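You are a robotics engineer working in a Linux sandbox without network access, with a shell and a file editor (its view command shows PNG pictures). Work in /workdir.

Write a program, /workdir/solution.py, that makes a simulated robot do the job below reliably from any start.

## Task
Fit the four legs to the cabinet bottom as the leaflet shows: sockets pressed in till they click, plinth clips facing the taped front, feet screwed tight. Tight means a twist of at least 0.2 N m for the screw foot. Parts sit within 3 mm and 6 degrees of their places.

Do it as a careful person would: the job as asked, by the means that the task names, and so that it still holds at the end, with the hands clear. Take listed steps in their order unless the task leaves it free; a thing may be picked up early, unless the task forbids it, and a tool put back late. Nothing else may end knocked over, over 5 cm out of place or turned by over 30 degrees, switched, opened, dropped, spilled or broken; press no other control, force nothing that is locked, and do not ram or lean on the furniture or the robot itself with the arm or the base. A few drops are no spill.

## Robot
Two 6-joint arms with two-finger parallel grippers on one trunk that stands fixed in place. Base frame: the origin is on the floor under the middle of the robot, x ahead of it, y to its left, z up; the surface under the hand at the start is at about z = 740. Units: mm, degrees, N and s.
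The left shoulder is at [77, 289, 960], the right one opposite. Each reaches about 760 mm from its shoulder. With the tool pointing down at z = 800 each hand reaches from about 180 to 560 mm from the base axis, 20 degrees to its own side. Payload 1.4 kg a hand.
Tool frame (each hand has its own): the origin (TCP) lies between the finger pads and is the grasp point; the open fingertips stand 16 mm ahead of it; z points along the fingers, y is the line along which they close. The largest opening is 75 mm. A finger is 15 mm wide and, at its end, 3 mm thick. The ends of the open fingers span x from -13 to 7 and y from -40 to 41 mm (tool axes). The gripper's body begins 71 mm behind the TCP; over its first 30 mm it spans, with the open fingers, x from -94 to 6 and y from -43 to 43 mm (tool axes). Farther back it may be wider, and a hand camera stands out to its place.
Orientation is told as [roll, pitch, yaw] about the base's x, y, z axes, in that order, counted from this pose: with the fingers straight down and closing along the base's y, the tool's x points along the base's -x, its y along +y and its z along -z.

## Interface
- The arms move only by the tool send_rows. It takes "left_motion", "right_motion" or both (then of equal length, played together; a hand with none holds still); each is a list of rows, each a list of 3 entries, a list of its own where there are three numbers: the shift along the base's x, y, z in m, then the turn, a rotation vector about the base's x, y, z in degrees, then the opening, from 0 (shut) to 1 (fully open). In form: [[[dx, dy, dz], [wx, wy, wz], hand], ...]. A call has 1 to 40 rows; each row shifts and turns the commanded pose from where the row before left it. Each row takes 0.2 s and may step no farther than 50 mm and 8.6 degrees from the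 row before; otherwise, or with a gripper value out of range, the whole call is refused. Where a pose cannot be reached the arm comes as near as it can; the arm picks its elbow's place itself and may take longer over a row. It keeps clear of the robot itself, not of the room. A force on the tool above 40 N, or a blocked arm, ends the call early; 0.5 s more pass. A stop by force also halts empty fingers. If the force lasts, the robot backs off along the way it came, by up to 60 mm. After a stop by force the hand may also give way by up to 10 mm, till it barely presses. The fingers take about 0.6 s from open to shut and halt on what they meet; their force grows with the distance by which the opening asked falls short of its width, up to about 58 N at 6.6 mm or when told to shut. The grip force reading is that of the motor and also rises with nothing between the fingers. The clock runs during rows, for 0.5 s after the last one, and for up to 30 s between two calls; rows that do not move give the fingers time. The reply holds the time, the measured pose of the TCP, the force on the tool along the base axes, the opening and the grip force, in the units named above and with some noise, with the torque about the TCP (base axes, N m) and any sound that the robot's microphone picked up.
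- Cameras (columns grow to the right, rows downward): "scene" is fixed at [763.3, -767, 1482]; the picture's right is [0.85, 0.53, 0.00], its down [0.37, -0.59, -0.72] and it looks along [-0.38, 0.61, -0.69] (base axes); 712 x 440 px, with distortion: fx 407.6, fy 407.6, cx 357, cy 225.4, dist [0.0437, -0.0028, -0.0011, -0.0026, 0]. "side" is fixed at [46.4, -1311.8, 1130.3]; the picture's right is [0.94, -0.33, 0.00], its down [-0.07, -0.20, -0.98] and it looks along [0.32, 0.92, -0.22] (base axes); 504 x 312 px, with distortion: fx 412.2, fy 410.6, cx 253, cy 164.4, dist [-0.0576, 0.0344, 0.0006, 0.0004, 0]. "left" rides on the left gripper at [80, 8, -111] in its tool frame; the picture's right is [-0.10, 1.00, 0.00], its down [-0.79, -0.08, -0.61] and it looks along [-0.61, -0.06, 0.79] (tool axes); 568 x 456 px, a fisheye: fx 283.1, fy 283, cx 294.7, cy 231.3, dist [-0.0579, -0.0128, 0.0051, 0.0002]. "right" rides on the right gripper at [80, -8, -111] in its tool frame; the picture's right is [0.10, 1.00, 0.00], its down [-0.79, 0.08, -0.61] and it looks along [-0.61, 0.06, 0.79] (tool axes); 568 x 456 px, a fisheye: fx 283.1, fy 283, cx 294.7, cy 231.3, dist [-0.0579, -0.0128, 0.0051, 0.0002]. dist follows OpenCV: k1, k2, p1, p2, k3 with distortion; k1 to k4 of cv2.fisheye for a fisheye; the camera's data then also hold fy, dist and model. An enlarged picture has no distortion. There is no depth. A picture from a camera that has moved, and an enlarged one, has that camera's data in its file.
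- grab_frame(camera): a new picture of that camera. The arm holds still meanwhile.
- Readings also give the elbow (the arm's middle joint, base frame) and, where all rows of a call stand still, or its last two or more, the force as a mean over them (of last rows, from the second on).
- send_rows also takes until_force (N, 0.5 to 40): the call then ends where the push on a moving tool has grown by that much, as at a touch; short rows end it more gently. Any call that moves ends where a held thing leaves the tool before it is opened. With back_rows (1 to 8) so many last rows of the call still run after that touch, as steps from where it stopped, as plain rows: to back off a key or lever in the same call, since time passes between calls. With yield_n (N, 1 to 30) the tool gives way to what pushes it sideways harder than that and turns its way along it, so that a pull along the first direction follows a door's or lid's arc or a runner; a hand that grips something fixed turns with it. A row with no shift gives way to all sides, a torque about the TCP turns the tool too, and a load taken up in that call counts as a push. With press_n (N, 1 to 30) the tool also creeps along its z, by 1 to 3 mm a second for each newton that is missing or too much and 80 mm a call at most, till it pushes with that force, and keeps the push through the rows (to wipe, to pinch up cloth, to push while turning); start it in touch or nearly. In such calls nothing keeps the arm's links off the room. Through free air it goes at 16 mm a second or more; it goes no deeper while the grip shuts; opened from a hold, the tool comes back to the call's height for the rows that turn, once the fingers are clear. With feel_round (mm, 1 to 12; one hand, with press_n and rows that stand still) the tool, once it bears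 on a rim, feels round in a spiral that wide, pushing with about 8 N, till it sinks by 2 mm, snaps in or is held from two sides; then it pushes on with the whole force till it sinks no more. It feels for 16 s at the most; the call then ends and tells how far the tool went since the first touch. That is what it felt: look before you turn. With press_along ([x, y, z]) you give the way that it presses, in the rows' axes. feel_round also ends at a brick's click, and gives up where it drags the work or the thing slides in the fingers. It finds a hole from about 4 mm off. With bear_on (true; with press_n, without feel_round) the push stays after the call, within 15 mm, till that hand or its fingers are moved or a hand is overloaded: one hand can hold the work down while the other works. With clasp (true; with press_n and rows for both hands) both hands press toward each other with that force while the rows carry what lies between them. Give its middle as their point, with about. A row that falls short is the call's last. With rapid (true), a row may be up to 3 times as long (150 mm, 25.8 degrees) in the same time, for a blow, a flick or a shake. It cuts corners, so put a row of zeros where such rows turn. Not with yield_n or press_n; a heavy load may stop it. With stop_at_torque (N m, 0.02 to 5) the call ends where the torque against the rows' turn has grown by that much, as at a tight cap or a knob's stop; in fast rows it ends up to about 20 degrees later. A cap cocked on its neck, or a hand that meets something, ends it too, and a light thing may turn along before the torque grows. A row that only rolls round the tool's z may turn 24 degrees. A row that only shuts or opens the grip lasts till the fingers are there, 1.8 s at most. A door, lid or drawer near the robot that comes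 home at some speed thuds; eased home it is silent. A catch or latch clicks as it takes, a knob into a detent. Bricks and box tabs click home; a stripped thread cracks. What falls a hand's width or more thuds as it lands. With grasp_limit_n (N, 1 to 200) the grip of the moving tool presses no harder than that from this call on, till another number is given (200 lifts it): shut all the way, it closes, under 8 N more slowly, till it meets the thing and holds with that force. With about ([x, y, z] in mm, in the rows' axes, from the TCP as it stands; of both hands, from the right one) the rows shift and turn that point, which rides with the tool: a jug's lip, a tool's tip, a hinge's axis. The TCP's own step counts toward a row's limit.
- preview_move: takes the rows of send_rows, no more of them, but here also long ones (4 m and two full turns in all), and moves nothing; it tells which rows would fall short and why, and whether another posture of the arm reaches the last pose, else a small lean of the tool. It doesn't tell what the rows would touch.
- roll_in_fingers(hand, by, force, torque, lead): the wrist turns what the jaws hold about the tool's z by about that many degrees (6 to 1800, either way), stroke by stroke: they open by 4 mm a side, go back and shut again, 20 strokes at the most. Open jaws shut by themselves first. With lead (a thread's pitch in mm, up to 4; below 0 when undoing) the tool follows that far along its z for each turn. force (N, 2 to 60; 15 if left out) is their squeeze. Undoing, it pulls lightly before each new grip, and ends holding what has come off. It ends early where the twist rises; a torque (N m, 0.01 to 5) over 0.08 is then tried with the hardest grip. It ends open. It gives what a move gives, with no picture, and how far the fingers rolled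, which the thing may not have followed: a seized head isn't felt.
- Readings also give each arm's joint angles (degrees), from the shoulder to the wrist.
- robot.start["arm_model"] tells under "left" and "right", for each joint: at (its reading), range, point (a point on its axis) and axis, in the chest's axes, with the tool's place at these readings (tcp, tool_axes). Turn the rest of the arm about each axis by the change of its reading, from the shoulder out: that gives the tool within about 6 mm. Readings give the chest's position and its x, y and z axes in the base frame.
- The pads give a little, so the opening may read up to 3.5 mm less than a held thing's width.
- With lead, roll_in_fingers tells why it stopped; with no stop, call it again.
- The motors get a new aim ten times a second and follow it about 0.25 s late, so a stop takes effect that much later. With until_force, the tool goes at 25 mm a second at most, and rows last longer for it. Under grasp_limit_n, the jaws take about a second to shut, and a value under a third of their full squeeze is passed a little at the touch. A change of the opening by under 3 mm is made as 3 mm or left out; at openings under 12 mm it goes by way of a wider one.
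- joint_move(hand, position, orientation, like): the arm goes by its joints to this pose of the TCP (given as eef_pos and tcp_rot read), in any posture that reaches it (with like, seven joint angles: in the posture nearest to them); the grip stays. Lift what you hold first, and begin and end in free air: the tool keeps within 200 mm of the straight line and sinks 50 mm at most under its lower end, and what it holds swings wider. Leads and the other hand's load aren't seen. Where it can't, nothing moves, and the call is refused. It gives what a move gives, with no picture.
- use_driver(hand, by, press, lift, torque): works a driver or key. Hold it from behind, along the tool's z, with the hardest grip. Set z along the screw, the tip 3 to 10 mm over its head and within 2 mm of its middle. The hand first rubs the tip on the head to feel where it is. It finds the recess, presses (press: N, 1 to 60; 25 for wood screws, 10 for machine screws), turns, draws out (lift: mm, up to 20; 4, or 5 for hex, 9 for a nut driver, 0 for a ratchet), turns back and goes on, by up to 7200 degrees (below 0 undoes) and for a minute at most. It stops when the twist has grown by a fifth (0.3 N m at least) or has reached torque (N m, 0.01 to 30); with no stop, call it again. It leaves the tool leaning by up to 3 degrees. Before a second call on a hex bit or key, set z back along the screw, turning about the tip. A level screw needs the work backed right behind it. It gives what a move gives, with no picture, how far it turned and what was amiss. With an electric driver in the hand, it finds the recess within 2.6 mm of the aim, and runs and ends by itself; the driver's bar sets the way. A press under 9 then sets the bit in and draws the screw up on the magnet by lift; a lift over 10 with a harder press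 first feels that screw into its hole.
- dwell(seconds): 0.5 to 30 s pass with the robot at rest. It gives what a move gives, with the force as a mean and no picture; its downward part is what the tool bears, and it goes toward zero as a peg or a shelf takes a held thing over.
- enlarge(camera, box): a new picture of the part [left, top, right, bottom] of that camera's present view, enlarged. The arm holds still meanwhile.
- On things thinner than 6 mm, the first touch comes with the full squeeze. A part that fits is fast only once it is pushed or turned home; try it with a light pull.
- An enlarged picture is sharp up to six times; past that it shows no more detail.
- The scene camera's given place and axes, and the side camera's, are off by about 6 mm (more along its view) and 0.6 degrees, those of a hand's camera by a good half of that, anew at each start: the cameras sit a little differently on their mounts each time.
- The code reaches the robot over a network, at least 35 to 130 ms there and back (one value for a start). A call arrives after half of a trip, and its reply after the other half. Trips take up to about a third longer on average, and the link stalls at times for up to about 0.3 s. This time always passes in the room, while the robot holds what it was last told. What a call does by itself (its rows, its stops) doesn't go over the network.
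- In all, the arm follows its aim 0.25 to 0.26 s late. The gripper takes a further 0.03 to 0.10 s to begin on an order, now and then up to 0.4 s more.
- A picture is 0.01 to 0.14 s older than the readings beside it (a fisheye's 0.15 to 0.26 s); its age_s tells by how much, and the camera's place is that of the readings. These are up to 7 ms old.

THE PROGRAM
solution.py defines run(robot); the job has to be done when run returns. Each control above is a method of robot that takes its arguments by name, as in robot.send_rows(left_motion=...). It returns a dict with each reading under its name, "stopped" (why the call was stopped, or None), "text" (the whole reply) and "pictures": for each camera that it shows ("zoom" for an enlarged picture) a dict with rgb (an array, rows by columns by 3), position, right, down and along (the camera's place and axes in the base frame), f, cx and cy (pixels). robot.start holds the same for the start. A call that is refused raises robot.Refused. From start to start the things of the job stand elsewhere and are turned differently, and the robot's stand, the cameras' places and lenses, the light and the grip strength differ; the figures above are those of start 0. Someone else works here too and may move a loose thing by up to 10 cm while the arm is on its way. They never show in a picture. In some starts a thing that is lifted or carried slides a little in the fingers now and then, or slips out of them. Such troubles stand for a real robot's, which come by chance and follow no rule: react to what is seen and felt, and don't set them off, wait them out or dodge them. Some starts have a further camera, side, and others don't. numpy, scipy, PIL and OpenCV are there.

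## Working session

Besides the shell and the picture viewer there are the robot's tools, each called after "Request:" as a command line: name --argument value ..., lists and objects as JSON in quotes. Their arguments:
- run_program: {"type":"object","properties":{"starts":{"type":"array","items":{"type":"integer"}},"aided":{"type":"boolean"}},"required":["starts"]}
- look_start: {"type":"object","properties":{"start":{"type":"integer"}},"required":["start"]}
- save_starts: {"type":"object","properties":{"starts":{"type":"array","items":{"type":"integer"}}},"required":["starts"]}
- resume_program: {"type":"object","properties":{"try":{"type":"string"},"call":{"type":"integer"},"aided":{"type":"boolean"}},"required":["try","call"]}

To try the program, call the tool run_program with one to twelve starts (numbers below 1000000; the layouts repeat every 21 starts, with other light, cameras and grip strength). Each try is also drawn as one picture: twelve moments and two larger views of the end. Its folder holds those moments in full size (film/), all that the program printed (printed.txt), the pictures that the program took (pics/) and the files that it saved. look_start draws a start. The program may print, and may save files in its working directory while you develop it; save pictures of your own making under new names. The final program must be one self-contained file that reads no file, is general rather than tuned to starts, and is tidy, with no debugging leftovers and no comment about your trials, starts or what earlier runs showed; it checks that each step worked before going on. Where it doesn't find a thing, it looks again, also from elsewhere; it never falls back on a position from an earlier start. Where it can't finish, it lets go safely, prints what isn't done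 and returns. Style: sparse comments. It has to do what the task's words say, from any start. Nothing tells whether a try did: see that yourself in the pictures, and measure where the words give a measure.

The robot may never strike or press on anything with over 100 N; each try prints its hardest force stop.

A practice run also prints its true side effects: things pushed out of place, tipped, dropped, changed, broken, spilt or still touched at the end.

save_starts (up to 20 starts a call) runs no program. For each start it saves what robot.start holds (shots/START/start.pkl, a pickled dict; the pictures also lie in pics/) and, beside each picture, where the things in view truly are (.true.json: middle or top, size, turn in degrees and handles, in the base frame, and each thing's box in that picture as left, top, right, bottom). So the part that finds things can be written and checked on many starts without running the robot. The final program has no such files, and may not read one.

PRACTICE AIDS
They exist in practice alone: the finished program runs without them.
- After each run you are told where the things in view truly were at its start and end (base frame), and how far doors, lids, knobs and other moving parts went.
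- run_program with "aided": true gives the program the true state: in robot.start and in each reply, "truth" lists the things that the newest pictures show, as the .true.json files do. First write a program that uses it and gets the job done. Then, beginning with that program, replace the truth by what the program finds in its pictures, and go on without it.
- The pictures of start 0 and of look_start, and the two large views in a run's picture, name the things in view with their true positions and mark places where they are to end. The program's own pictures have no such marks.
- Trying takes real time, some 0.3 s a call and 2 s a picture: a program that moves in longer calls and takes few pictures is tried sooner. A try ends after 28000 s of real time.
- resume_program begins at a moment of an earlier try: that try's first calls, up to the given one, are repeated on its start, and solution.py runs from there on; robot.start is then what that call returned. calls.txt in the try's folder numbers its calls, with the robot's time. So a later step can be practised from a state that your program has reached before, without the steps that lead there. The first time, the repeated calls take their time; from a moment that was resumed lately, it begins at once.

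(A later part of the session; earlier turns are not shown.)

```bash
cd /workdir && cat src/f_plan.py
```

```text
# ---------------------------------------------------------------- grasps and plans

FINGER_POINTS = np.array([(x, y, z + 1.1) for z, edge, *faces in FINGER_SECTIONS[1:] for y in faces
                          for x in np.linspace(edge, 6, int((6 - edge) / 24) + 2)])
BODY_POINTS = np.array([*itertools.product(np.linspace(-98, 9, 5), np.linspace(-47, 47, 5), (-60,)),
                        *itertools.product((-98, -45, 9), (-47, 0, 47), (-90,)),
                        *itertools.product((15, 40, 62), (-16, 16), (-108,)),
                        *((x, y, z) for x, z in ((70, -120), (90, -102), (106, -124), (85, -139)) for y in (-23, 0, 23)),
                        *(circle(34, -170, 6) - 44 * EX)])
HOVER = 45.0
NEVER = 1e6
STEP_COST = 10.0


def hand_points(opening):
    """Points on the outside of the hand, in tool axes."""
    finger = FINGER_POINTS + EY * opening / 2
    return np.vstack([finger, finger * (1, -1, 1), BODY_POINTS])


class Grasp:
    """The tool's pose in a part's frame; only a final grasp leaves the part free to be fitted."""

    def __init__(self, pose, width, opening, final=True, cost=0.0):
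        self.pose, self.width, self.opening, self.final, self.cost = pose, width, opening, final, cost
        self.points = apply(pose, hand_points(opening))

    def moved(self, pose):
        return Grasp(pose, self.width, self.opening, self.final, self.cost)


def hold(point, heading, tilt, pad=(-3, 0, 0)):
    """The tool's pose that lays this spot of the pads beside a point of the part."""
    return tool_pose(point, heading * DEG, tilt * DEG) @ frame(-np.array(pad, float))


def tip_depth(tilt):
    """How far the fingertips reach under the point they hold."""
    points = apply(hold((0, 0, 0), 0, tilt), FINGER_POINTS)
    return -points[abs(points[:, 0]) < 40, 2].min()


def all_grasps(kind):
    """For round parts only one line of closing is listed, as they may be taken at any spin."""
    upright, steep = np.arange(-50, 61, 5), np.r_[-140:-55:5, 60:141:5]
    grasps = []

    def add(width, opening, headings, tilts, point, final=True, cost=0.0, **options):
        for heading, tilt in itertools.product(headings, tilts):
            where = point(tilt) if callable(point) else point
            grasps.append(Grasp(hold(where, heading, tilt, **options), width, opening, final, cost))

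    if kind is SOCKET:
        add(38.1, 56, range(30, 360, 60), np.r_[-50:101:5], lambda tilt: (0, 0, 7 + tip_depth(tilt)))
        add(38.1, 56, range(30, 360, 60), np.r_[37:91:3], (0, 0, 22), cost=1.0, pad=(-1, 0, 7))
        add(52, 68, (90, 270), range(-180, 180, 10), (0, 0, 3), False, 2)
        add(66, 75, (0, 180), range(-180, 180, 10), (0, 0, 3), False, 4)
    elif kind is TUBE:
        # The hexagon has to show in the camera.
        add(32, 56, [0], upright[upright >= 10], (0, 0, 62))
        add(32, 56, [0], upright[upright < 10], (0, 0, 62), cost=2)
        add(32, 56, [0], np.r_[35:66:5], (0, 0, 60), cost=0.3, pad=(-1, 0, 5))
        add(32, 56, [0], np.r_[-55:-30:5], (0, 0, 60), cost=2, pad=(-1, 0, 5))
        add(32, 56, [0], steep, (0, 0, 46), False, 0.5, pad=(-1, 0, 5))
    elif kind is CLIP:
        add(41.4, 60, (70, 90, 110, 250, 270, 290), upright, lambda tilt: (0, 0, 4 + tip_depth(tilt)))
        add(49.8, 68, (0, 180), upright, lambda tilt: (0, -7, 4 + tip_depth(tilt)), cost=1.5)
        add(41.4, 60, (90, 270), steep, (0, 0, 10), False, 1)
        add(49.8, 68, (0, 180), steep, (0, -7, 10), False, 2)
    else:
        add(57.2, 75, [0], upright, (0, 0, 41))
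        add(57.2, 75, [0], steep, (0, 0, 39), False, 0.5)
        add(37.4, 60, [0], np.r_[-180:-119:10, 120:171:10], (0, 0, 8), False, 1)

    def clear(grasp):
        inside = apply(inv(grasp.pose), kind.filling)
        fingers = min(FINGERS[side].distance(inside - EY * side * grasp.width / 2).min() for side in (-1, 1))
        return fingers > -0.5 and PALM.distance(inside).min() > 4

    return [grasp for grasp in grasps if clear(grasp)]


GRASPS = {kind: all_grasps(kind) for kind in KINDS}
SEAT_Z = {SOCKET: 0.0, TUBE: 4.0, CLIP: 27.5, FOOT: 82.0}
ENTRY = {SOCKET: 10.0, TUBE: 23.5, CLIP: 72.5, FOOT: 18.0}      # heights over the seat at the first touch
FIRST_TWIST = 40 * DEG


def is_round(kind):
    return kind in (TUBE, FOOT)


def seats(kind, leg, panel):
    """The poses in which a part is fitted at a leg."""
    count = kind.fold or 24
    return np.array([panel.pose @ level(*leg, SEAT_Z[kind], 2 * np.pi * i / count) for i in range(count)])


class Bench:
    """What is known of the things on the table."""

    def __init__(self):
        self.panel = self.leaflet = None
        self.loose, self.fitted = [], {}

    def parts(self, *but):
        return [part for part in [*self.loose, *self.fitted.values()] if part not in but]

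    def bodies(self, *but):
        return [self.panel] + self.parts(*but)

    def missing(self, kind):
        return kind.count - sum(part.kind is kind for part in self.parts())

    def whereabouts(self, kind):
        """Where a part of this kind is likeliest to lie."""
        return next((part for part in self.loose if part.kind is kind), self.panel).pose

    def on_panel(self):
        return [part for part in self.parts() if (abs(apply(inv(self.panel.pose), part.middle())[:2]) < (132, 150)).all()]

    def move_panel(self, pose):
        """Takes what is on the panel along, and tells how far its corners go."""
        change, corners = pose @ inv(self.panel.pose), apply(self.panel.pose, PANEL.corners)
        for body in [*self.on_panel(), self.panel]:
            body.pose = change @ body.pose
        return np.linalg.norm(apply(change, corners) - corners, axis=1).max()

    def seat_of(self, part, leg):
        """Of the poses that a part may have at this leg, the one nearest to its own."""
        return min(seats(part.kind, leg, self.panel), key=lambda seat: norm(seat[:3, :3] - part.pose[:3, :3]))

    def miss(self, part, leg):
        """How far a part is from its seat: sideways, upward, in lean and in yaw."""
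        step = offset(self.seat_of(part, leg), part.pose)
        return np.array([norm(step[:2]), step[2], lean_of(part.pose) / DEG, abs(step[5]) / DEG])

    def away_from(self, pose):
        """The parts that aren't on the upright line through this pose."""
        return [part for part in self.parts() if norm(part.pose[:2, 3] - pose[:2, 3]) > 10]


class Relief:
    """A height map of what stands on the table, grown sideways by a margin."""

    CELL = 3.0
    ORIGIN = np.array([-60.0, -810.0])
    GRID = np.stack(np.meshgrid(np.arange(-60, 960, CELL), np.arange(-810, 810, CELL), indexing='ij'), -1).astype(np.float32)

    def __init__(self, bench, parts, margin=5, ground=None, floor=PANEL_Z + 1):
        x, y = np.moveaxis(self.GRID, -1, 0)
        heights = np.full(x.shape, floor, np.float32)
        if ground is not None:
            heights[np.hypot(x - ground[0], y - ground[1]) < 80] = min(ground[2], floor)
        if bench.panel and floor < PANEL_Z + 2:
            across, along = self.local(bench.panel.pose)
            heights[(abs(across) < 132) & (abs(along) < 150)] = PANEL_Z
        if bench.leaflet is not None:
            ahead, aside = self.local(bench.leaflet)
            heights = np.where(abs(aside) < 216, np.maximum(heights, np.minimum(TABLE_Z + 1.8 * (ahead + 6), 1010)), heights)
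        # The robot's beam and shoulders.
        heights[x < 175] = 880
        heights[np.hypot(x - 60, abs(y) - 300) < 70] = 1300
        for part in parts:
            points = apply(part.pose, np.r_[part.kind.filling, part.shape.points])
            np.maximum.at(heights, self.cells(points), points[:, 2])
        size = 2 * round(margin / self.CELL) + 1
        self.heights = cv2.dilate(np.float32(heights), cv2.getStructuringElement(cv2.MORPH_ELLIPSE, (size, size)))

    def local(self, pose):
        x, y = self.GRID[:, 0, 0, None] - pose[0, 3], self.GRID[0, :, 1] - pose[1, 3]
        return x * pose[0, 0] + y * pose[1, 0], x * pose[0, 1] + y * pose[1, 1]

    def cells(self, points):
        index = np.rint((points[..., :2] - self.ORIGIN) / self.CELL).astype(int)
        return index[..., 0].clip(0, self.GRID.shape[0] - 1), index[..., 1].clip(0, self.GRID.shape[1] - 1)

    def clearance(self, points):
        """How high the lowest of each set of points is over what lies under it."""
        return (points[..., 2] - self.heights[self.cells(points)]).min(-1)


def grasp_costs(arm, poses, grasps, relief, rise=15):
    """The cost of each grasp at each pose of a part, with the hand coming straight down; NEVER where it can't be."""
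    costs = np.full((len(poses), len(grasps)), NEVER, np.float32)
    holds, points = np.array([grasp.pose for grasp in grasps]), np.array([grasp.points for grasp in grasps], np.float32)
    batch = 12000 // len(grasps) + 1
    for first in range(0, len(poses), batch):
        tools = poses[first:first + batch, None] @ holds
        rows, columns = np.nonzero((tools[..., 2, 2] < -0.45) & (abs(tools[..., 2, 1]) < 0.5))
        tools = tools[rows, columns]
        room = np.minimum(arm.joints_for(tools)[1], arm.joints_for(frame(EZ * rise) @ tools)[1])
        rows, columns, tools, room = (each[room > 0] for each in (rows + first, columns, tools, room))
        M = np.float32(poses[rows])
        gap = relief.clearance(points[columns] @ M[:, :3, :3].transpose(0, 2, 1) + M[:, None, :3, 3])
        lean, roll = np.arccos(-tools[:, 2, 2].clip(-1, 1)), abs(tools[:, 2, 1])
        cost = 40 / (room + 8) + 4 / (gap.clip(0, 12) + 0.5) + 1.5 * lean ** 2 + 3 * roll
        costs[rows, columns] = np.where(gap > 1.5, cost, NEVER)
    return costs


def spun(kind, pose, grasps):
    """Every way to take a part at this pose, each with the number of the listed grasp that it is a turned copy of."""
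    if not is_round(kind):
        return list(enumerate(grasps))
    first = np.arctan2(pose[2, 1], pose[2, 0]) if abs(pose[2, 2]) < 0.95 else 0.0
    return [(i, grasp.moved(turn(EZ, first + spin) @ grasp.pose))
            for spin in np.arange(0, 360, 15) * DEG for i, grasp in enumerate(grasps)]


class Planner:
    """Finds the cheapest way to bring a part of one kind to a leg, by way of set-downs on the panel if need be.

    As a last resort a part is set down in the attitude of one of the given poses, and left to settle.
    """

    def __init__(self, arms, bench, kind, attitudes=()):
        self.arms, self.bench, self.panel, self.kind = arms, bench, bench.panel, kind
        self.grasps = GRASPS[kind]
        self.rests = [(rest, True) for rest in kind.rests[kind is SOCKET:2 if kind is TUBE else None]]
        self.rests += [(kind.resting(pose[:3, :3]), False) for pose in attitudes if not is_round(kind)]
        self.relief = self.stations = self.groups = self.steady = self.table = None
        self.onwards = {}

    def at_seat(self, arm, leg, grasps):
        """The cost of fitting with each grasp, and the seat that it takes."""
        kind, poses = self.kind, seats(self.kind, leg, self.panel)
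        relief = Relief(self.bench, self.bench.away_from(poses[0]))
        costs = grasp_costs(arm, poses, grasps, relief, ENTRY[kind] + 12)
        if kind is FOOT:
            costs = np.maximum(costs, grasp_costs(arm, poses @ turn(EZ, -FIRST_TWIST), grasps, relief, ENTRY[kind]))
        if kind is SOCKET:
            costs += 6 * (1 + (poses[:, None] @ np.array([grasp.pose for grasp in grasps]))[..., 2, 2])
        return costs.min(0) + [0 if grasp.final else NEVER for grasp in grasps], poses[costs.argmin(0)]

    def lay_out(self):
        """Lists the free places on the panel with every way to rest there, and what each grasp costs at each."""
        self.relief, stations, groups, steadies = Relief(self.bench, self.bench.parts()), [], [], []
        around = Relief(self.bench, self.bench.parts(), 14)
        for place in itertools.product((-90, -45, 0, 45, 90), (-105, -52, 0, 52, 105)):
            holes = np.linalg.norm(np.array(LEGS) - place, axis=1).min()
            for rest, steady in self.rests:
                upright = abs(rest[2, 2]) > 0.99
                spins = np.arange(0, 360, 15 if upright and is_round(self.kind) else 360 if self.kind is CLIP else 180) * DEG
                for yaw in [0.0] if is_round(self.kind) and upright else np.arange(0, 360, 15) * DEG:
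                    pose = self.panel.pose @ level(*place, 0, yaw) @ rest
                    points = apply(pose, self.kind.filling[::5])
                    if holes > 40 and around.heights[around.cells(points)].max() < PANEL_Z + 2:
                        groups += [len(stations)] * len(spins)
                        steadies += [steady] * len(spins)
                        stations += [pose @ turn(EZ, spin) for spin in spins]
        self.stations, self.groups = np.array(stations).reshape(-1, 4, 4), np.array(groups, int)
        self.steady = np.array(steadies, bool)
        own = np.array([grasp.cost for grasp in self.grasps])
        self.table = {arm: grasp_costs(arm, self.stations, self.grasps, self.relief) + own for arm in self.arms}

    def onward(self, leg):
        """What the rest of the way costs from each station, and from each grasp by way of a station."""
        if leg in self.onwards:
            return self.onwards[leg]
        if self.table is None:
            self.lay_out()
        copies = spun(self.kind, np.eye(4), self.grasps)
        held = {arm: np.full(len(self.grasps), NEVER) for arm in self.arms}
        for arm in self.arms:
            np.minimum.at(held[arm], [i for i, _ in copies], self.at_seat(arm, leg, [grasp for _, grasp in copies])[0])
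        for _ in range(4):
            costs = np.min([(self.table[arm] + held[arm]).min(1) for arm in self.arms], 0)
            best = np.full(len(costs), NEVER)
            np.minimum.at(best, self.groups, costs)
            rest = best[self.groups] + STEP_COST + 3 * (abs(self.stations[:, 2, 2]) < 0.7) + 25 * ~self.steady
            by_station = {arm: (self.table[arm] + rest[:, None]).min(0, initial=NEVER) for arm in self.arms}
            held = {arm: np.minimum(held[arm], by_station[arm]) for arm in self.arms}
        self.onwards[leg] = rest, by_station
        return rest, by_station

    def ways(self, part, leg, obstacles):
        """(cost, arm, grasp) for each way to pick the part up for this leg."""
        copies = spun(self.kind, part.pose, self.grasps)
        relief = Relief(self.bench, obstacles, ground=(*part.middle()[:2], part.corners()[:, 2].min()))
        options = []
        for arm in self.arms:
            costs = grasp_costs(arm, part.pose[None], [grasp for _, grasp in copies], relief)[0]
            usable = [(cost + grasp.cost, i, grasp) for cost, (i, grasp) in zip(costs, copies) if cost < NEVER]
            if usable:
                direct = self.at_seat(arm, leg, [grasp for *_, grasp in usable])[0]
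                options += [(arm, *each, fitting) for each, fitting in zip(usable, direct)]
        if options and min(cost + fitting for _, cost, _, _, fitting in options) > 1.2 * STEP_COST:
            by_station = self.onward(leg)[1]
            options = [(arm, cost, i, grasp, min(fitting, by_station[arm][i])) for arm, cost, i, grasp, fitting in options]
        return [(cost + rest, arm, grasp) for arm, cost, _, grasp, rest in options if cost + rest < NEVER]

    def destination(self, arm, grasp, leg):
        """Where to put a held part: (its pose there, whether that is the seat, whether it will stay so), or None."""
        (direct,), (seat,) = self.at_seat(arm, leg, [grasp])
        if direct < STEP_COST:
            return seat, True, True
        rest = self.onward(leg)[0]
        spin = np.arctan2(-grasp.pose[0, 1], grasp.pose[1, 1]) if is_round(self.kind) else 0.0
        poses = self.stations @ turn(EZ, -spin)
        costs = grasp_costs(arm, poses, [grasp], self.relief)[:, 0] + rest
        if min(direct, costs.min(initial=NEVER)) >= NEVER:
            return None
        if direct <= costs.min(initial=NEVER):
            return seat, True, True
        return poses[costs.argmin()], False, self.steady[costs.argmin()]

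    def stroke(self, seat, preferred):
        """How to turn a foot far in one go: (arm, grasp, first yaw, last yaw), the yaws counted from the seat's."""
        step = 5 * DEG
        poses = np.array([raised(seat, -4) @ turn(EZ, step * i) for i in range(72)])
        grasps = [grasp for grasp in self.grasps if grasp.final]
        relief, options = Relief(self.bench, self.bench.away_from(seat), 9), []
        leans = np.array([1 + grasp.pose[2, 2] for grasp in grasps])
        for arm in self.arms:
            costs = grasp_costs(arm, poses, grasps, relief, 30)
            for most, bonus in ((3.5, 10), (NEVER, 0)):
                runs = np.zeros(len(grasps))
                for i in range(144):
                    runs = (runs + 1) * (costs[i % 72] < most)
                    merits = np.minimum(runs, 40) + bonus + 4 * (arm is preferred) - 8 * leans
                    j = np.where(runs > 4, merits, -NEVER).argmax()
                    if runs[j] > 4:
                        options.append((merits[j], arm, grasps[j], step * i, step * (i - min(runs[j], 46) + 2)))
        if not options:
            raise Trouble('no room to turn the foot')
        return max(options, key=lambda option: option[0])[1:]
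```

```bash
cd /workdir && sed -n 1,300p src/g_job.py
```

```text
# ---------------------------------------------------------------- getting about and looking

# x, y toward the arm's own side, z, heading and tilt of the tool, for a panel at x = 480, y = 0
SIDE_VIEWS = [(430, 190, 930, 55, 15), (330, 320, 940, 0, 0), (420, 470, 930, -50, 15), (470, 400, 920, -15, 15),
              (480, 240, 920, 15, 15)]
MIDDLE_VIEWS = [(420, 190, 950, -55, 15), (320, 60, 950, -20, 0), (480, 90, 945, -30, 15)]
TALLEST = BOARD_Z + 100


class Scout:
    """Moves the arms through free air, and keeps what is known of the bench up to date."""

    def __init__(self, robot):
        self.link = Link(robot)
        self.arms = [Arm(self.link, name) for name in HANDS]
        self.bench = Bench()
        self.parked = set()
        self.leaflet_finder = None
        self.random = np.random.default_rng(0)

    def headroom(self, arm):
        """A function that tells how high the hand and its load are over everything, for a pose of the tool."""
        points = hand_points(max(arm.opening, arm.width()))
        if arm.load:
            points = np.r_[points, apply(arm.held(), arm.load.shape.corners[::3])]
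        relief = Relief(self.bench, self.bench.parts(), 15, floor=PANEL_Z + 10 if arm.load else TALLEST)
        return lambda M: relief.clearance(apply(M, points))

    def travel(self, arm, M, wait=2):
        """Goes straight up, across and straight down to M, with the other arm out of the way."""
        for other in self.arms:
            if other is not arm:
                self.park(other)
        self.parked.discard(arm)
        self.route(arm, M).send(wait)

    def park(self, arm):
        if arm not in self.parked:
            self.route(arm, tool_pose((270, arm.side * 470, 980), arm.side * 35 * DEG, 6 * DEG)).send()
            self.parked.add(arm)

    def route(self, arm, M):
        step = offset(arm.pose_at(arm.aim), M)
        if norm(step[:2]) < 8 and norm(step[3:]) < 8 * DEG:
            return arm.glide(M, 20)
        headroom = self.headroom(arm)

        def climb(q):
            start, path = arm.pose_at(q), [q]
            while headroom(arm.pose_at(path[-1])) < 14 and len(path) < 12:
                path.append(arm.joints_for(raised(start, 16 * len(path)))[0])
            return path

        up, down = climb(arm.aim), climb(arm.joints_for(M)[0])
        share = 0.5 - 0.5 * np.cos(np.linspace(0, np.pi, 25))[:, None]
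        arch = 2 * np.sqrt(share * (1 - share)) * np.eye(6)[1]
        paths = [up[-1] + share * (down[-1] - up[-1]) - arch * lift * DEG for lift in (0, 3, 6, 10, 16, 24)]
        across = max(paths, key=lambda path: min(12, *(headroom(arm.pose_at(q)) for q in path)))
        for path in (up, across, down[::-1]):
            if len(path) > 1:
                arm.sweep(path[1:])
        return arm

    def view_from(self, arm, M):
        """A whole picture from M, or from as near to it as is safe."""
        headroom = self.headroom(arm)
        for _ in range(30):
            if arm.joints_for(M)[1] > 5 and headroom(M) > 14:
                break
            M = frame(10 * unit((380, arm.side * 280, 980) - M[:3, 3])) @ M
        self.travel(arm, M, 3)
        return arm.look()

    def overview(self, arm, scatter=0):
        x, y = self.bench.panel.pose[:2, 3] if self.bench.panel else (440, 0)
        p = np.array([max(x, 400), y + arm.side * 90, 990]) + self.random.uniform(-scatter, scatter, 3) * (1, 1, 0.3)
        return self.view_from(arm, tool_pose(p, -arm.side * 30 * DEG, 15 * DEG))

    def calibrate(self, arm, scatter):
        """Learns the arm's errors by looking at the panel from many postures."""
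        bench = self.bench
        arm.errors, arm.sights, arm.gain = 0 * arm.errors, [], np.ones(3)
        view = self.overview(arm, scatter)
        view.balance(white_gain(view.raw[view.raw[..., 2] >= np.percentile(view.raw[..., 2], 92)]))
        pose = find_panel(view)
        if bench.panel is None:
            bench.panel = Body(PANEL, pose)
            self.leaflet_finder = LeafletFinder(bench.panel)
            bench.leaflet = self.leaflet_finder.nearest_pose()
        arm.find_fingers([view])
        view.pose = bench.panel.pose @ inv(pose) @ view.pose
        share, information = sight_panel(view, bench.panel, rough=True)
        if share < 0.7:
            raise Trouble('the panel does not show')
        top = apply(bench.panel.pose, np.stack(np.broadcast_arrays(np.arange(-80, 81, 20), np.c_[-100:101:20], 0), -1))
        uv, seen = view.project(top)
        seen[seen] = ~view.hidden(top[seen], ())
        arm.gain = white_gain(view.colours(uv, view.raw)[seen])
        arm.calibrate(view, information)
        first, headroom = [view], self.headroom(arm)
        for q in panel_poses(arm, bench.panel, 11, lambda M: headroom(M) > 10):
            self.travel(arm, arm.pose_at(q), 3)
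            view = arm.look()
            if len(first) < 4:
                first.append(view)
                if len(first) == 4:
                    arm.find_fingers(first)
            share, information = sight_panel(view, bench.panel)
            if share > 0.78:
                arm.calibrate(view, information)
                self.leaflet_finder.add(view)
        if len(arm.sights) < 8 or arm.misfit() > 1.5:
            raise Trouble('the views of the panel disagree')

    def prepare(self):
        for attempt in range(4):
            self.bench = Bench()
            try:
                for arm in self.arms:
                    self.calibrate(arm, 25 * attempt)
                    self.survey(arm.side)
                self.bench.leaflet = self.leaflet_finder.pose()
                if not self.follow_panel(self.arms[0]):
                    return
                print('The panel was moved during the calibration.')
            except Trouble as trouble:
                print(f'Calibration: {trouble}.')
        raise Trouble('the arms could not be calibrated')

    def follow_panel(self, arm):
        """Looks where the panel is, and moves what is on it along; tells whether it has gone far."""
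        bench = self.bench
        for attempt, viewer in enumerate([arm, *self.arms, *self.arms]):
            view = self.overview(viewer, 20 * attempt)
            for rough in (False, True):
                seen = Body(PANEL, find_panel(view, bench.panel.pose[:2, 3], 140) if rough else bench.panel.pose)
                fit([view], [seen], {seen: slack(12, 1, 0.2, 5)}, (), 25 if rough else 12, 2.5)
                pose = level(*seen.pose[:2, 3], PANEL_Z, yaw_of(seen.pose))
                on_it = [Body(part.shape, pose @ inv(bench.panel.pose) @ part.pose) for part in bench.on_panel()]
                fit([view], [seen], {seen: slack(5, 1, 0.2, 2)}, on_it, 4)
                if rate([view], seen, on_it)[0] > 0.65:
                    return bench.move_panel(level(*seen.pose[:2, 3], PANEL_Z, yaw_of(seen.pose))) > 5
        raise Trouble('the panel does not show')

    def survey(self, side, scatter=0):
        """Looks for loose parts on the left (1), in the middle (0) or on the right (-1)."""
        bench, views = self.bench, []
        x0, y0 = bench.panel.pose[:2, 3]
        for arm in self.arms:
            for x, y, z, heading, tilt in SIDE_VIEWS if side == arm.side else () if side else MIDDLE_VIEWS:
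                dx, dy, turned = self.random.uniform(-scatter, scatter, 3)
                arm.opening = FULL_OPENING
                place = (x + 0.7 * (x0 - 480) + dx, y0 + arm.side * y + dy, z)
                views.append(self.view_from(arm, tool_pose(place, (arm.side * heading + turned / 3) * DEG, tilt * DEG)))
                self.leaflet_finder.add(views[-1])
        near, far = sorted((y0 + side * 120, side * 640) if side else (y0 - 240, y0 + 240))
        for part in [part for part in bench.loose if near + 40 < part.middle()[1] < far - 40]:
            share = best_fit(nearest_views(views, part.middle()), part.kind, [part.pose], bench.bodies(part), 4)[0]
            if share < 0.45:
                bench.loose.remove(part)
        wanted = {kind: bench.missing(kind) for kind in KINDS}
        bench.loose += find_parts(views, (180, near), (800, far), wanted, bench.parts(), [bench.panel])

    def search(self, kind, pose):
        """Surveys the table, from this pose outward, till no part of the kind is missing."""
        sides = sorted((0, 1, -1), key=lambda side: abs(pose[1, 3] - self.bench.panel.pose[1, 3] - 380 * side))
        for scatter, side in itertools.product((15, 50, 80), sides):
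            self.survey(side, scatter)
            if not self.bench.missing(kind):
                return

    def sight_loose(self, arm, part):
        """Corrects a loose part's pose from close by."""
        view, others = arm.look(part.corners(), 25), self.bench.bodies(part)
        trials = []
        for pose in look_alikes(part.kind, part.pose):
            trial = Part(part.kind, pose)
            fit([view], [trial], {trial: slack(6, 2, 3, 10)}, others, 8)
            trials.append((*rate([view], trial, others), trial.pose))
        share, _, part.pose = max(trials, key=lambda trial: trial[1])
        if share < 0.45:
            self.bench.loose.remove(part)
            raise Lost('it is not where it was', part.pose)

    @staticmethod
    def sight_load(arm, view):
        """Corrects the load's pose in the hand; tells whether it has slid."""
        load, tool, before = arm.load, inv(arm.camera), arm.held()
        down, spin = -view.pose[2, :3], turn(EZ, 20 * DEG)
        poses = [load.pose, frame(7 * down) @ load.pose]
        poses += [tool @ turn(EY, angle * DEG) @ before for angle in (-12, 12)]
        if load.kind is TUBE:
            poses += [load.pose @ spin, load.pose @ inv(spin)]
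        lever, trials = load.pose[:3, 3] - tool[:3, 3], []
        modes = [np.r_[axis * spread, 0, 0, 0] for axis, spread in zip(tool[:3, :3].T, (2, 0.7, 2))]
        modes += [np.r_[np.cross(axis, lever), axis] * spread * DEG for axis, spread in zip(tool[:3, :3].T, (1, 4, 1))]
        modes.append(np.r_[0, 0, 0, load.pose[:3, 2]] * (0 if load.kind is SOCKET else 4 * DEG))
        for i, load.pose in enumerate(poses):
            fit([view], [load], {load: np.linalg.inv(np.transpose(modes) @ modes)}, reach=4)
            trials.append((rate([view], load)[1] * (1 if i else 1.06), load.pose))
        load.pose = max(trials, key=lambda trial: trial[0])[1]
        change = offset(before, arm.held())
        return norm(change[:3]) > 5 or norm(change[3:]) > 7 * DEG

    def sight_seat(self, arm, leg, seat):
        """Looks at the load and at what takes it; returns the seat as this arm finds it, or None."""
        bench, kind = self.bench, arm.load.kind
        if kind is SOCKET:
            known, prior, view = bench.panel, slack(3, 1, 0.2, 0.7), arm.look()
        else:
            known = bench.fitted[SOCKET if kind is TUBE else TUBE, leg]
            prior = slack(3, 1, 0.3 if kind is TUBE else 1.0, 1.5)
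            view = arm.look(np.r_[known.corners(), apply(arm.pose() @ arm.held(), arm.load.shape.corners)])
        if self.sight_load(arm, view):
            raise Trouble('it lies differently in the fingers')
        seen, others = Body(known.shape, known.pose), bench.parts(known)
        fit([view], [seen], {seen: prior}, others, 6)
        change = seen.pose @ inv(known.pose)
        entry = seat[:3, 3] + EZ * ENTRY[kind]
        shift = apply(change, entry) - entry
        if rate([view], seen, others)[0] > 0.35 and norm(shift) < 7:
            return nudge(seat, np.r_[shift, 0, 0, yaw_of(change) if kind in (SOCKET, TUBE) else 0])
        return None


# ---------------------------------------------------------------- the job

LOOK_HEIGHT = 20.0
# Heights over the seat: the one to go for, and the one that shows that the part has gone in so far.
STAGES = {SOCKET: [(3, 7.2)], TUBE: [(11, 18)], CLIP: [(60, 67), (42, 49)], FOOT: [(10, 17)]}
PITCH = 4.0 / (2 * np.pi)
THREAD_LENGTH = 16.0
TIGHT_TWIST = 0.5


class Job(Scout):
    def __init__(self, robot):
        super().__init__(robot)
        self.origin = None
        self.failed = []
        self.stalls = self.presses = 0

    def legs(self, kind):
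        """The legs that take this kind, the far ones first."""
        return sorted(LEGS[:kind.count], key=lambda leg: -apply(self.bench.panel.pose, (*leg, 0))[0])

    def work(self):
        self.prepare()
        for kind in KINDS:
            if self.bench.missing(kind):
                self.search(kind, self.bench.whereabouts(kind))
            for leg in self.legs(kind):
                self.install(kind, leg)

    def install(self, kind, leg):
        """Goes on step by step, whatever happens on the way, till the part is seen to be home."""
        self.failed, self.stalls, self.presses, lost, searches = [], 0, 0, None, 0
        for _ in range(60):
            try:
                if self.arm.opening == 0 and not self.arm.load:
                    self.release()
                if lost is not None:
                    searches += 1
                    self.search(kind, lost)
                    lost = None
                if self.advance(kind, leg):
                    return
            except (Trouble, np.linalg.LinAlgError) as trouble:
                print(f'{kind.name} at {leg}: {trouble}.')
                lost = getattr(trouble, 'pose', lost)
                if searches > 5:
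                    break
        raise Trouble(f'the {kind.name} at {leg} could not be fitted')

    def advance(self, kind, leg):
        """Takes the step that is due; tells whether the part is home."""
        bench, part = self.bench, self.bench.fitted.get((kind, leg))
        if self.arm.load:
            try:
                self.deliver(leg)
            except Lost as slip:
                part = Part(kind, slip.pose)
                if bench.miss(part, leg)[0] > 40:
                    raise
                # It may have fallen onto its leg.
                bench.fitted[kind, leg] = Part(kind, bench.seat_of(part, leg))
        elif part is None:
            self.fetch(kind, leg)
        elif self.inspect(part, leg):
            return True
        elif kind is FOOT and self.has_entered(part, leg):
            self.tighten(part, leg)
        else:
            bench.loose.append(bench.fitted.pop((kind, leg)))
        return False

    def choose(self, parts, leg):
        """The best (part, arm, grasp); grasps like failed ones are shunned, and loose neighbours ignored if need be."""
```

```bash
cd /workdir && sed -n 300,600p src/g_job.py
```

```text
        """The best (part, arm, grasp); grasps like failed ones are shunned, and loose neighbours ignored if need be."""
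        here = self.arm.pose()

        def extra(arm, tool):
            alike = sum(norm(M[:3, 3] - tool[:3, 3]) < 25 and norm(M[:3, :3] - tool[:3, :3]) < 0.4 for M in self.failed)
            return 4 * alike + (min(0.5, norm(here[:3, :3] - tool[:3, :3])) if arm is self.arm else 1)

        for unsteady, crowded in ((False, False), (True, False), (True, True)):
            planner = Planner(self.arms, self.bench, parts[0].kind, [part.pose for part in parts if unsteady])
            ways = [(cost + extra(arm, part.pose @ grasp.pose), part, arm, grasp) for part in parts for cost, arm, grasp
                    in planner.ways(part, leg, self.bench.fitted.values() if crowded else self.bench.parts(part))]
            if ways:
                return min(ways, key=lambda way: way[0])[1:]
        self.bench.loose.remove(parts[0])
        raise Lost('none can be reached', parts[0].pose)

    def hover(self, part, grasp):
        """The tool's pose over a grasp, with the fingertips clear of the part."""
        tips = apply(part.pose, grasp.points[:len(FINGER_POINTS)])[:, 2].min()
        return self.arm.within_reach(raised(part.pose @ grasp.pose, max(HOVER, part.corners()[:, 2].max() + 14 - tips)))

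    def fetch(self, kind, leg):
        parts = [part for part in self.bench.loose if part.kind is kind]
        if not parts:
            raise Lost('none is in sight', self.bench.whereabouts(kind))
        part, arm, grasp = self.choose([part for part in self.bench.on_panel() if part in parts] or parts, leg)
        for _ in range(4):
            self.arm, arm.opening = arm, grasp.opening
            self.travel(arm, self.hover(part, grasp))
            self.sight_loose(arm, part)
            part, arm, grasp = self.choose([part], leg)
            step = offset(self.arm.pose(), part.pose @ grasp.pose)
            if arm is self.arm and norm(step[:2]) < 30 and norm(step[3:]) < 20 * DEG:
                break
        self.arm = arm
        self.take(part, grasp)
        self.bench.loose.remove(part)
        self.origin = arm.pose(), part.corners()[:, 2].min()
        if not (self.has_entered(part, leg) and self.push_home(leg, self.bench.seat_of(part, leg))):
            arm.glide(raised(part.pose @ grasp.pose, 30), 10).send()

    def reach_for(self, part, grasp):
        """Brings the open fingers down beside the part; tells whether they got there."""
        arm, M, above = self.arm, part.pose @ grasp.pose, self.hover(part, grasp)
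        arm.grasp, arm.opening = grasp, grasp.opening
        if norm(offset(arm.pose(), above) * (1, 1, 0, 100, 100, 100)) > 6:
            self.travel(arm, above, 1)
        arm.settle(above, within=1.5, tries=2)
        arm.glide(raised(M, 10), 10).glide(M, 5).send(free=False)
        return norm(offset(arm.pose(), M)[:3]) < 6

    def squeeze(self):
        arm = self.arm
        arm.grip(0).send(0, False)
        return -4.5 < arm.width() - arm.grasp.width < 1.5

    def take(self, part, grasp):
        arm = self.arm
        if not (self.reach_for(part, grasp) and self.squeeze()):
            self.failed.append(part.pose @ grasp.pose)
            self.release()
            raise Trouble('the grasp missed')
        held = inv(grasp.pose)
        held[::2, 3] = (inv(arm.pose()) @ part.pose)[::2, 3]
        arm.load = Part(part.kind, inv(arm.camera) @ held)
        self.link.heard = ''

    def release(self):
        arm = self.arm
        arm.load = None
        arm.relax().queue([], 1).grip(arm.grasp.opening).glide(raised(arm.pose(), HOVER + 5)).send(2)

    def deliver(self, leg):
        arm, kind = self.arm, self.arm.load.kind
        planner = Planner(self.arms, self.bench, kind, [self.origin[0] @ arm.held()])
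        goal = planner.destination(arm, arm.grasp.moved(inv(arm.held())), leg)
        if goal is None or self.stalls > 6:
            self.put_back()
            raise Trouble('it has to be taken anew')
        pose, final, steady = goal
        self.travel(arm, arm.carrying(raised(pose, LOOK_HEIGHT + (ENTRY[kind] if final else 5))))
        if final:
            self.insert(leg, pose)
        elif self.sight_load(arm, arm.look(apply(arm.pose() @ arm.held(), arm.load.shape.corners))):
            raise Trouble('it lies differently in the fingers')
        else:
            self.set_down(pose, steady)

    def set_down(self, pose, steady=True):
        arm, kind = self.arm, self.arm.load.kind
        arm.glide(arm.carrying(raised(pose, 7))).send()
        arm.settle(arm.carrying(raised(pose, 7)), arm.held()[:3, 3], within=2, tries=2)
        arm.glide(arm.carrying(raised(pose, -3)), 3).send(free=False)
        if steady:
            self.bench.loose.append(Part(kind, pose))
        self.release()
        if not steady:
            raise Lost('it was left to settle', pose)

    def put_back(self):
        """Sets the load down where it was taken."""
        arm, (tool, ground) = self.arm, self.origin
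        pose = tool @ arm.held()
        pose = raised(pose, ground - apply(pose, arm.load.shape.corners)[:, 2].min())
        self.failed.append(tool)
        self.stalls = 0
        self.travel(arm, arm.carrying(raised(pose, 30)))
        self.set_down(pose)

    def height(self, seat):
        return (self.arm.pose() @ self.arm.held())[2, 3] - seat[2, 3]

    def insert(self, leg, seat):
        """Lines the load up by eye and fits it; each stall shifts the next try a little."""
        arm, kind, stalls = self.arm, self.arm.load.kind, self.stalls
        found = self.sight_seat(arm, leg, seat)
        if found is None and stalls % 2 == 0:
            self.stalls += not self.follow_panel(arm)
            raise Trouble('the seat does not show where it was')
        aside = 1.2 * np.sqrt(max(0, stalls - 1)) * np.array([np.cos(2.4 * stalls), np.sin(2.4 * stalls)])
        spin = (0, 0, 12, -12, 24, -24, 0)[stalls] * DEG if kind is TUBE else 0
        seat = nudge(seat if found is None else found, np.r_[aside, 0, 0, 0, spin])
        above = arm.carrying(raised(seat, ENTRY[kind] + 4))
        arm.glide(above, 6).send()
        arm.settle(above, arm.held()[:3, 3])
        if not (all(self.sink(seat, goal, limit) for goal, limit in STAGES[kind]) and self.push_home(leg, seat)):
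            self.stalls += 1
            arm.relax().glide(arm.carrying(raised(seat, ENTRY[kind] + LOOK_HEIGHT)), 8).send(2)
            raise Trouble('it does not go in')

    def sink(self, seat, goal, limit):
        """Lowers the load toward one height; if it stays over the other, pushes, and then stirs it about."""
        arm = self.arm
        tip, push = arm.held()[:3, 3], 9 if arm.load.kind is SOCKET else 5
        arm.glide(arm.carrying(raised(seat, goal)), 3).send(free=False)
        if self.height(seat) > limit:
            arm.bear((0, 0, -push), tip).send(free=False)
        if self.height(seat) > limit:
            for i in range(30):
                size, angle = 2 + i / 9, i * 36 * DEG
                arm.bear((size * np.cos(angle), size * np.sin(angle), -5), tip, 0.55 * np.sin(angle * 2 / 3), 1)
            arm.bear((0, 0, -push), tip).send(free=False)
        return self.height(seat) <= limit

    def push_home(self, leg, seat):
        """Takes a part that has entered to its seat and lets go; tells whether it had entered."""
        arm, kind = self.arm, self.arm.load.kind
        tip, part = arm.held()[:3, 3], Part(kind, seat)
        part.pose = self.bench.seat_of(part, leg)
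        if kind is SOCKET:
            clicked = self.press_in()
            if not clicked and self.height(seat) > 8:
                return False
            # One that was home already can't click again.
            self.presses += 1
            part.home = clicked or self.presses > 2
            self.failed.append(arm.pose())
        elif kind is FOOT:
            start = arm.pose() @ arm.held()
            part.pose = raised(part.pose, self.height(seat))
            self.wind([arm.carrying(start @ turn(EZ, -FIRST_TWIST * i / 7)) for i in range(1, 8)], tip, 4).send(free=False)
        else:
            arm.glide(arm.carrying(raised(seat, -2)), 6).send(free=False)
            arm.bear((0, 0, -8 if kind is TUBE else -4), tip).send(free=False)
            part.home = self.height(seat) < 2.5
        self.bench.fitted[kind, leg] = part
        arm.grasp = arm.grasp.moved(inv(arm.held()))
        self.release()
        return True

    def press_in(self):
        """Presses a socket harder and harder, easing off in between; tells whether it has clicked home."""
        arm, tip = self.arm, self.arm.held()[:3, 3]
        for push in (22, 28, 33):
            arm.bear((0, 0, -push), tip, rows=4).queue([], 3).bear((0, 0, -3), tip).send(2, False)
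            if 'snap' in self.link.heard or 'click' in self.link.heard:
                return True
        return False

    def wind(self, poses, point, push, twist=0.0):
        """Queues these poses of the tool, with a downward push and a clockwise twist at this point of it."""
        arm = self.arm
        path = [arm.chain.solve(arm.reading_for(M))[0] for M in poses]
        return arm.follow(path, (0, 0, -push), point, -twist)

    def sight_fitted(self, part, leg):
        """Corrects the pose of a part that should be on its leg."""
        arm, bench, kind = self.arm, self.bench, part.kind
        for again in (False, True):
            if again:
                self.follow_panel(arm)
                self.travel(arm, self.hover(part, arm.grasp))
            seen, others = Part(kind, part.pose), bench.bodies(part)
            view = arm.look(part.corners(), 30)
            fit([view], [seen], {seen: slack(2, 4, 1.5, 4)}, others, 7)
            share = rate([view], seen, others)[0]
            if share < 0.55:
                poses = [raised(bench.seat_of(part, leg), ENTRY[kind] * height) @ turn(EZ, spin * DEG)
                         for height in (0, 0.5, 1) for spin in range(0, 360, 45 if kind is CLIP else 360)]
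                share, seen = best_fit([view], kind, [seen.pose] + poses, others, 10)
            if share > 0.45 and norm(seen.pose[:2, 3] - part.pose[:2, 3]) < (25 if again and share > 0.65 else 6):
                part.pose = seen.pose
                return
        del bench.fitted[kind, leg]
        raise Lost('it is not on its leg', part.pose)

    def has_entered(self, part, leg):
        return (self.bench.miss(part, leg) < (7, STAGES[part.kind][-1][1] + 2, 9, 15)).all()

    def inspect(self, part, leg):
        """Tells whether a part is seen to be home, as it was felt to be."""
        self.sight_fitted(part, leg)
        limits = (6, 5 if part.kind is FOOT else 3.5, 4.5, 3.5 if part.kind is CLIP else 30)
        part.home &= (abs(self.bench.miss(part, leg)) < limits).all()
        if part.home:
            part.pose = self.bench.seat_of(part, leg)
        return part.home

    def tighten(self, part, leg):
        """Screws a foot down stroke by stroke, slowly near the end, till it is tight."""
        seat = self.bench.seat_of(part, leg)
        self.arm, grasp, first, last = Planner(self.arms, self.bench, FOOT).stroke(seat, self.arm)
        arm, tip = self.arm, inv(grasp.pose)[:3, 3]
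        arm.grasp, arm.opening = grasp, grasp.opening
        part.pose = frame(part.pose[:3, 3], seat[:3, :3]) @ turn(EZ, first)
        self.travel(arm, self.hover(part, grasp))
        self.sight_fitted(part, leg)
        x, y, z = part.pose[:3, 3]
        yaw, left = first, min(z - seat[2, 3], THREAD_LENGTH) / PITCH

        def at(angle, to_go):
            return frame((x, y, seat[2, 3] + PITCH * max(0, to_go)), seat[:3, :3]) @ turn(EZ, angle) @ grasp.pose

        def turned(meant):
            return meant / 2 + wrap(yaw - meant / 2 - yaw_of(inv(seat) @ arm.pose() @ inv(grasp.pose)))

        part.pose = at(yaw, left) @ inv(grasp.pose)
        there, creeping = self.reach_for(part, grasp), 0
        for _ in range(120):
            if not there or arm.opening and not self.squeeze() or left < -3 * np.pi:
                self.release()
                raise Trouble('the foot does not turn with the fingers')
            yaw -= turned(0)
            if creeping:
                axis = arm.pose() @ frame(tip)
                self.wind([nudge(axis, np.r_[np.zeros(5), -0.5 * DEG]) @ frame(-tip)], tip, 3, TIGHT_TWIST).send(2, False)
                gone = turned(0)
                part.home = gone < 0.4 * DEG and arm.twist() > 0.7 * TIGHT_TWIST
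                creeping = creeping - 1 if arm.twist() < 0.4 * TIGHT_TWIST else 3
            else:
                near = left < 210 * DEG
                span, pace = (yaw - last, 3 * DEG) if near else (min(yaw - last, left - 190 * DEG), 8 * DEG)
                self.wind([at(yaw - step, left - step) for step in np.r_[pace / 2:span:pace, span]], tip, 3)
                creeping = 3 * arm.send(free=False, stop_at_torque=0.15 if near else 0.3)
                gone = turned(span)
            yaw, left = yaw - gone, left - gone
            part.pose = at(yaw, left) @ inv(grasp.pose)
            if part.home:
                break
            if yaw < last + 2 * DEG:
                back = np.linspace(yaw, first, int((first - yaw) / (8.2 * DEG)) + 2)[1:]
                arm.relax().grip(grasp.width + 12)
                self.wind([at(angle, left) for angle in back], tip, 0).queue([], 2)
                yaw = first
        self.release()

    def clear_away(self):
        if self.arm.load:
            self.put_back()
        elif self.arm.opening == 0:
            self.release()
        for arm in self.arms:
            self.park(arm)

    def report(self):
        done = [key for key, part in self.bench.fitted.items() if part.home]
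        undone = [f'{kind.name} at {leg}' for kind in KINDS for leg in LEGS[:kind.count] if (kind, leg) not in done]
        print('Not done: ' + ', '.join(undone) if undone else 'All four legs are fitted.')


def run(robot):
    job = Job(robot)
    for stage in (job.work, job.clear_away):
        try:
            stage()
        except (Trouble, np.linalg.LinAlgError) as trouble:
            print(f'Giving up: {trouble}.')
    job.report()
```

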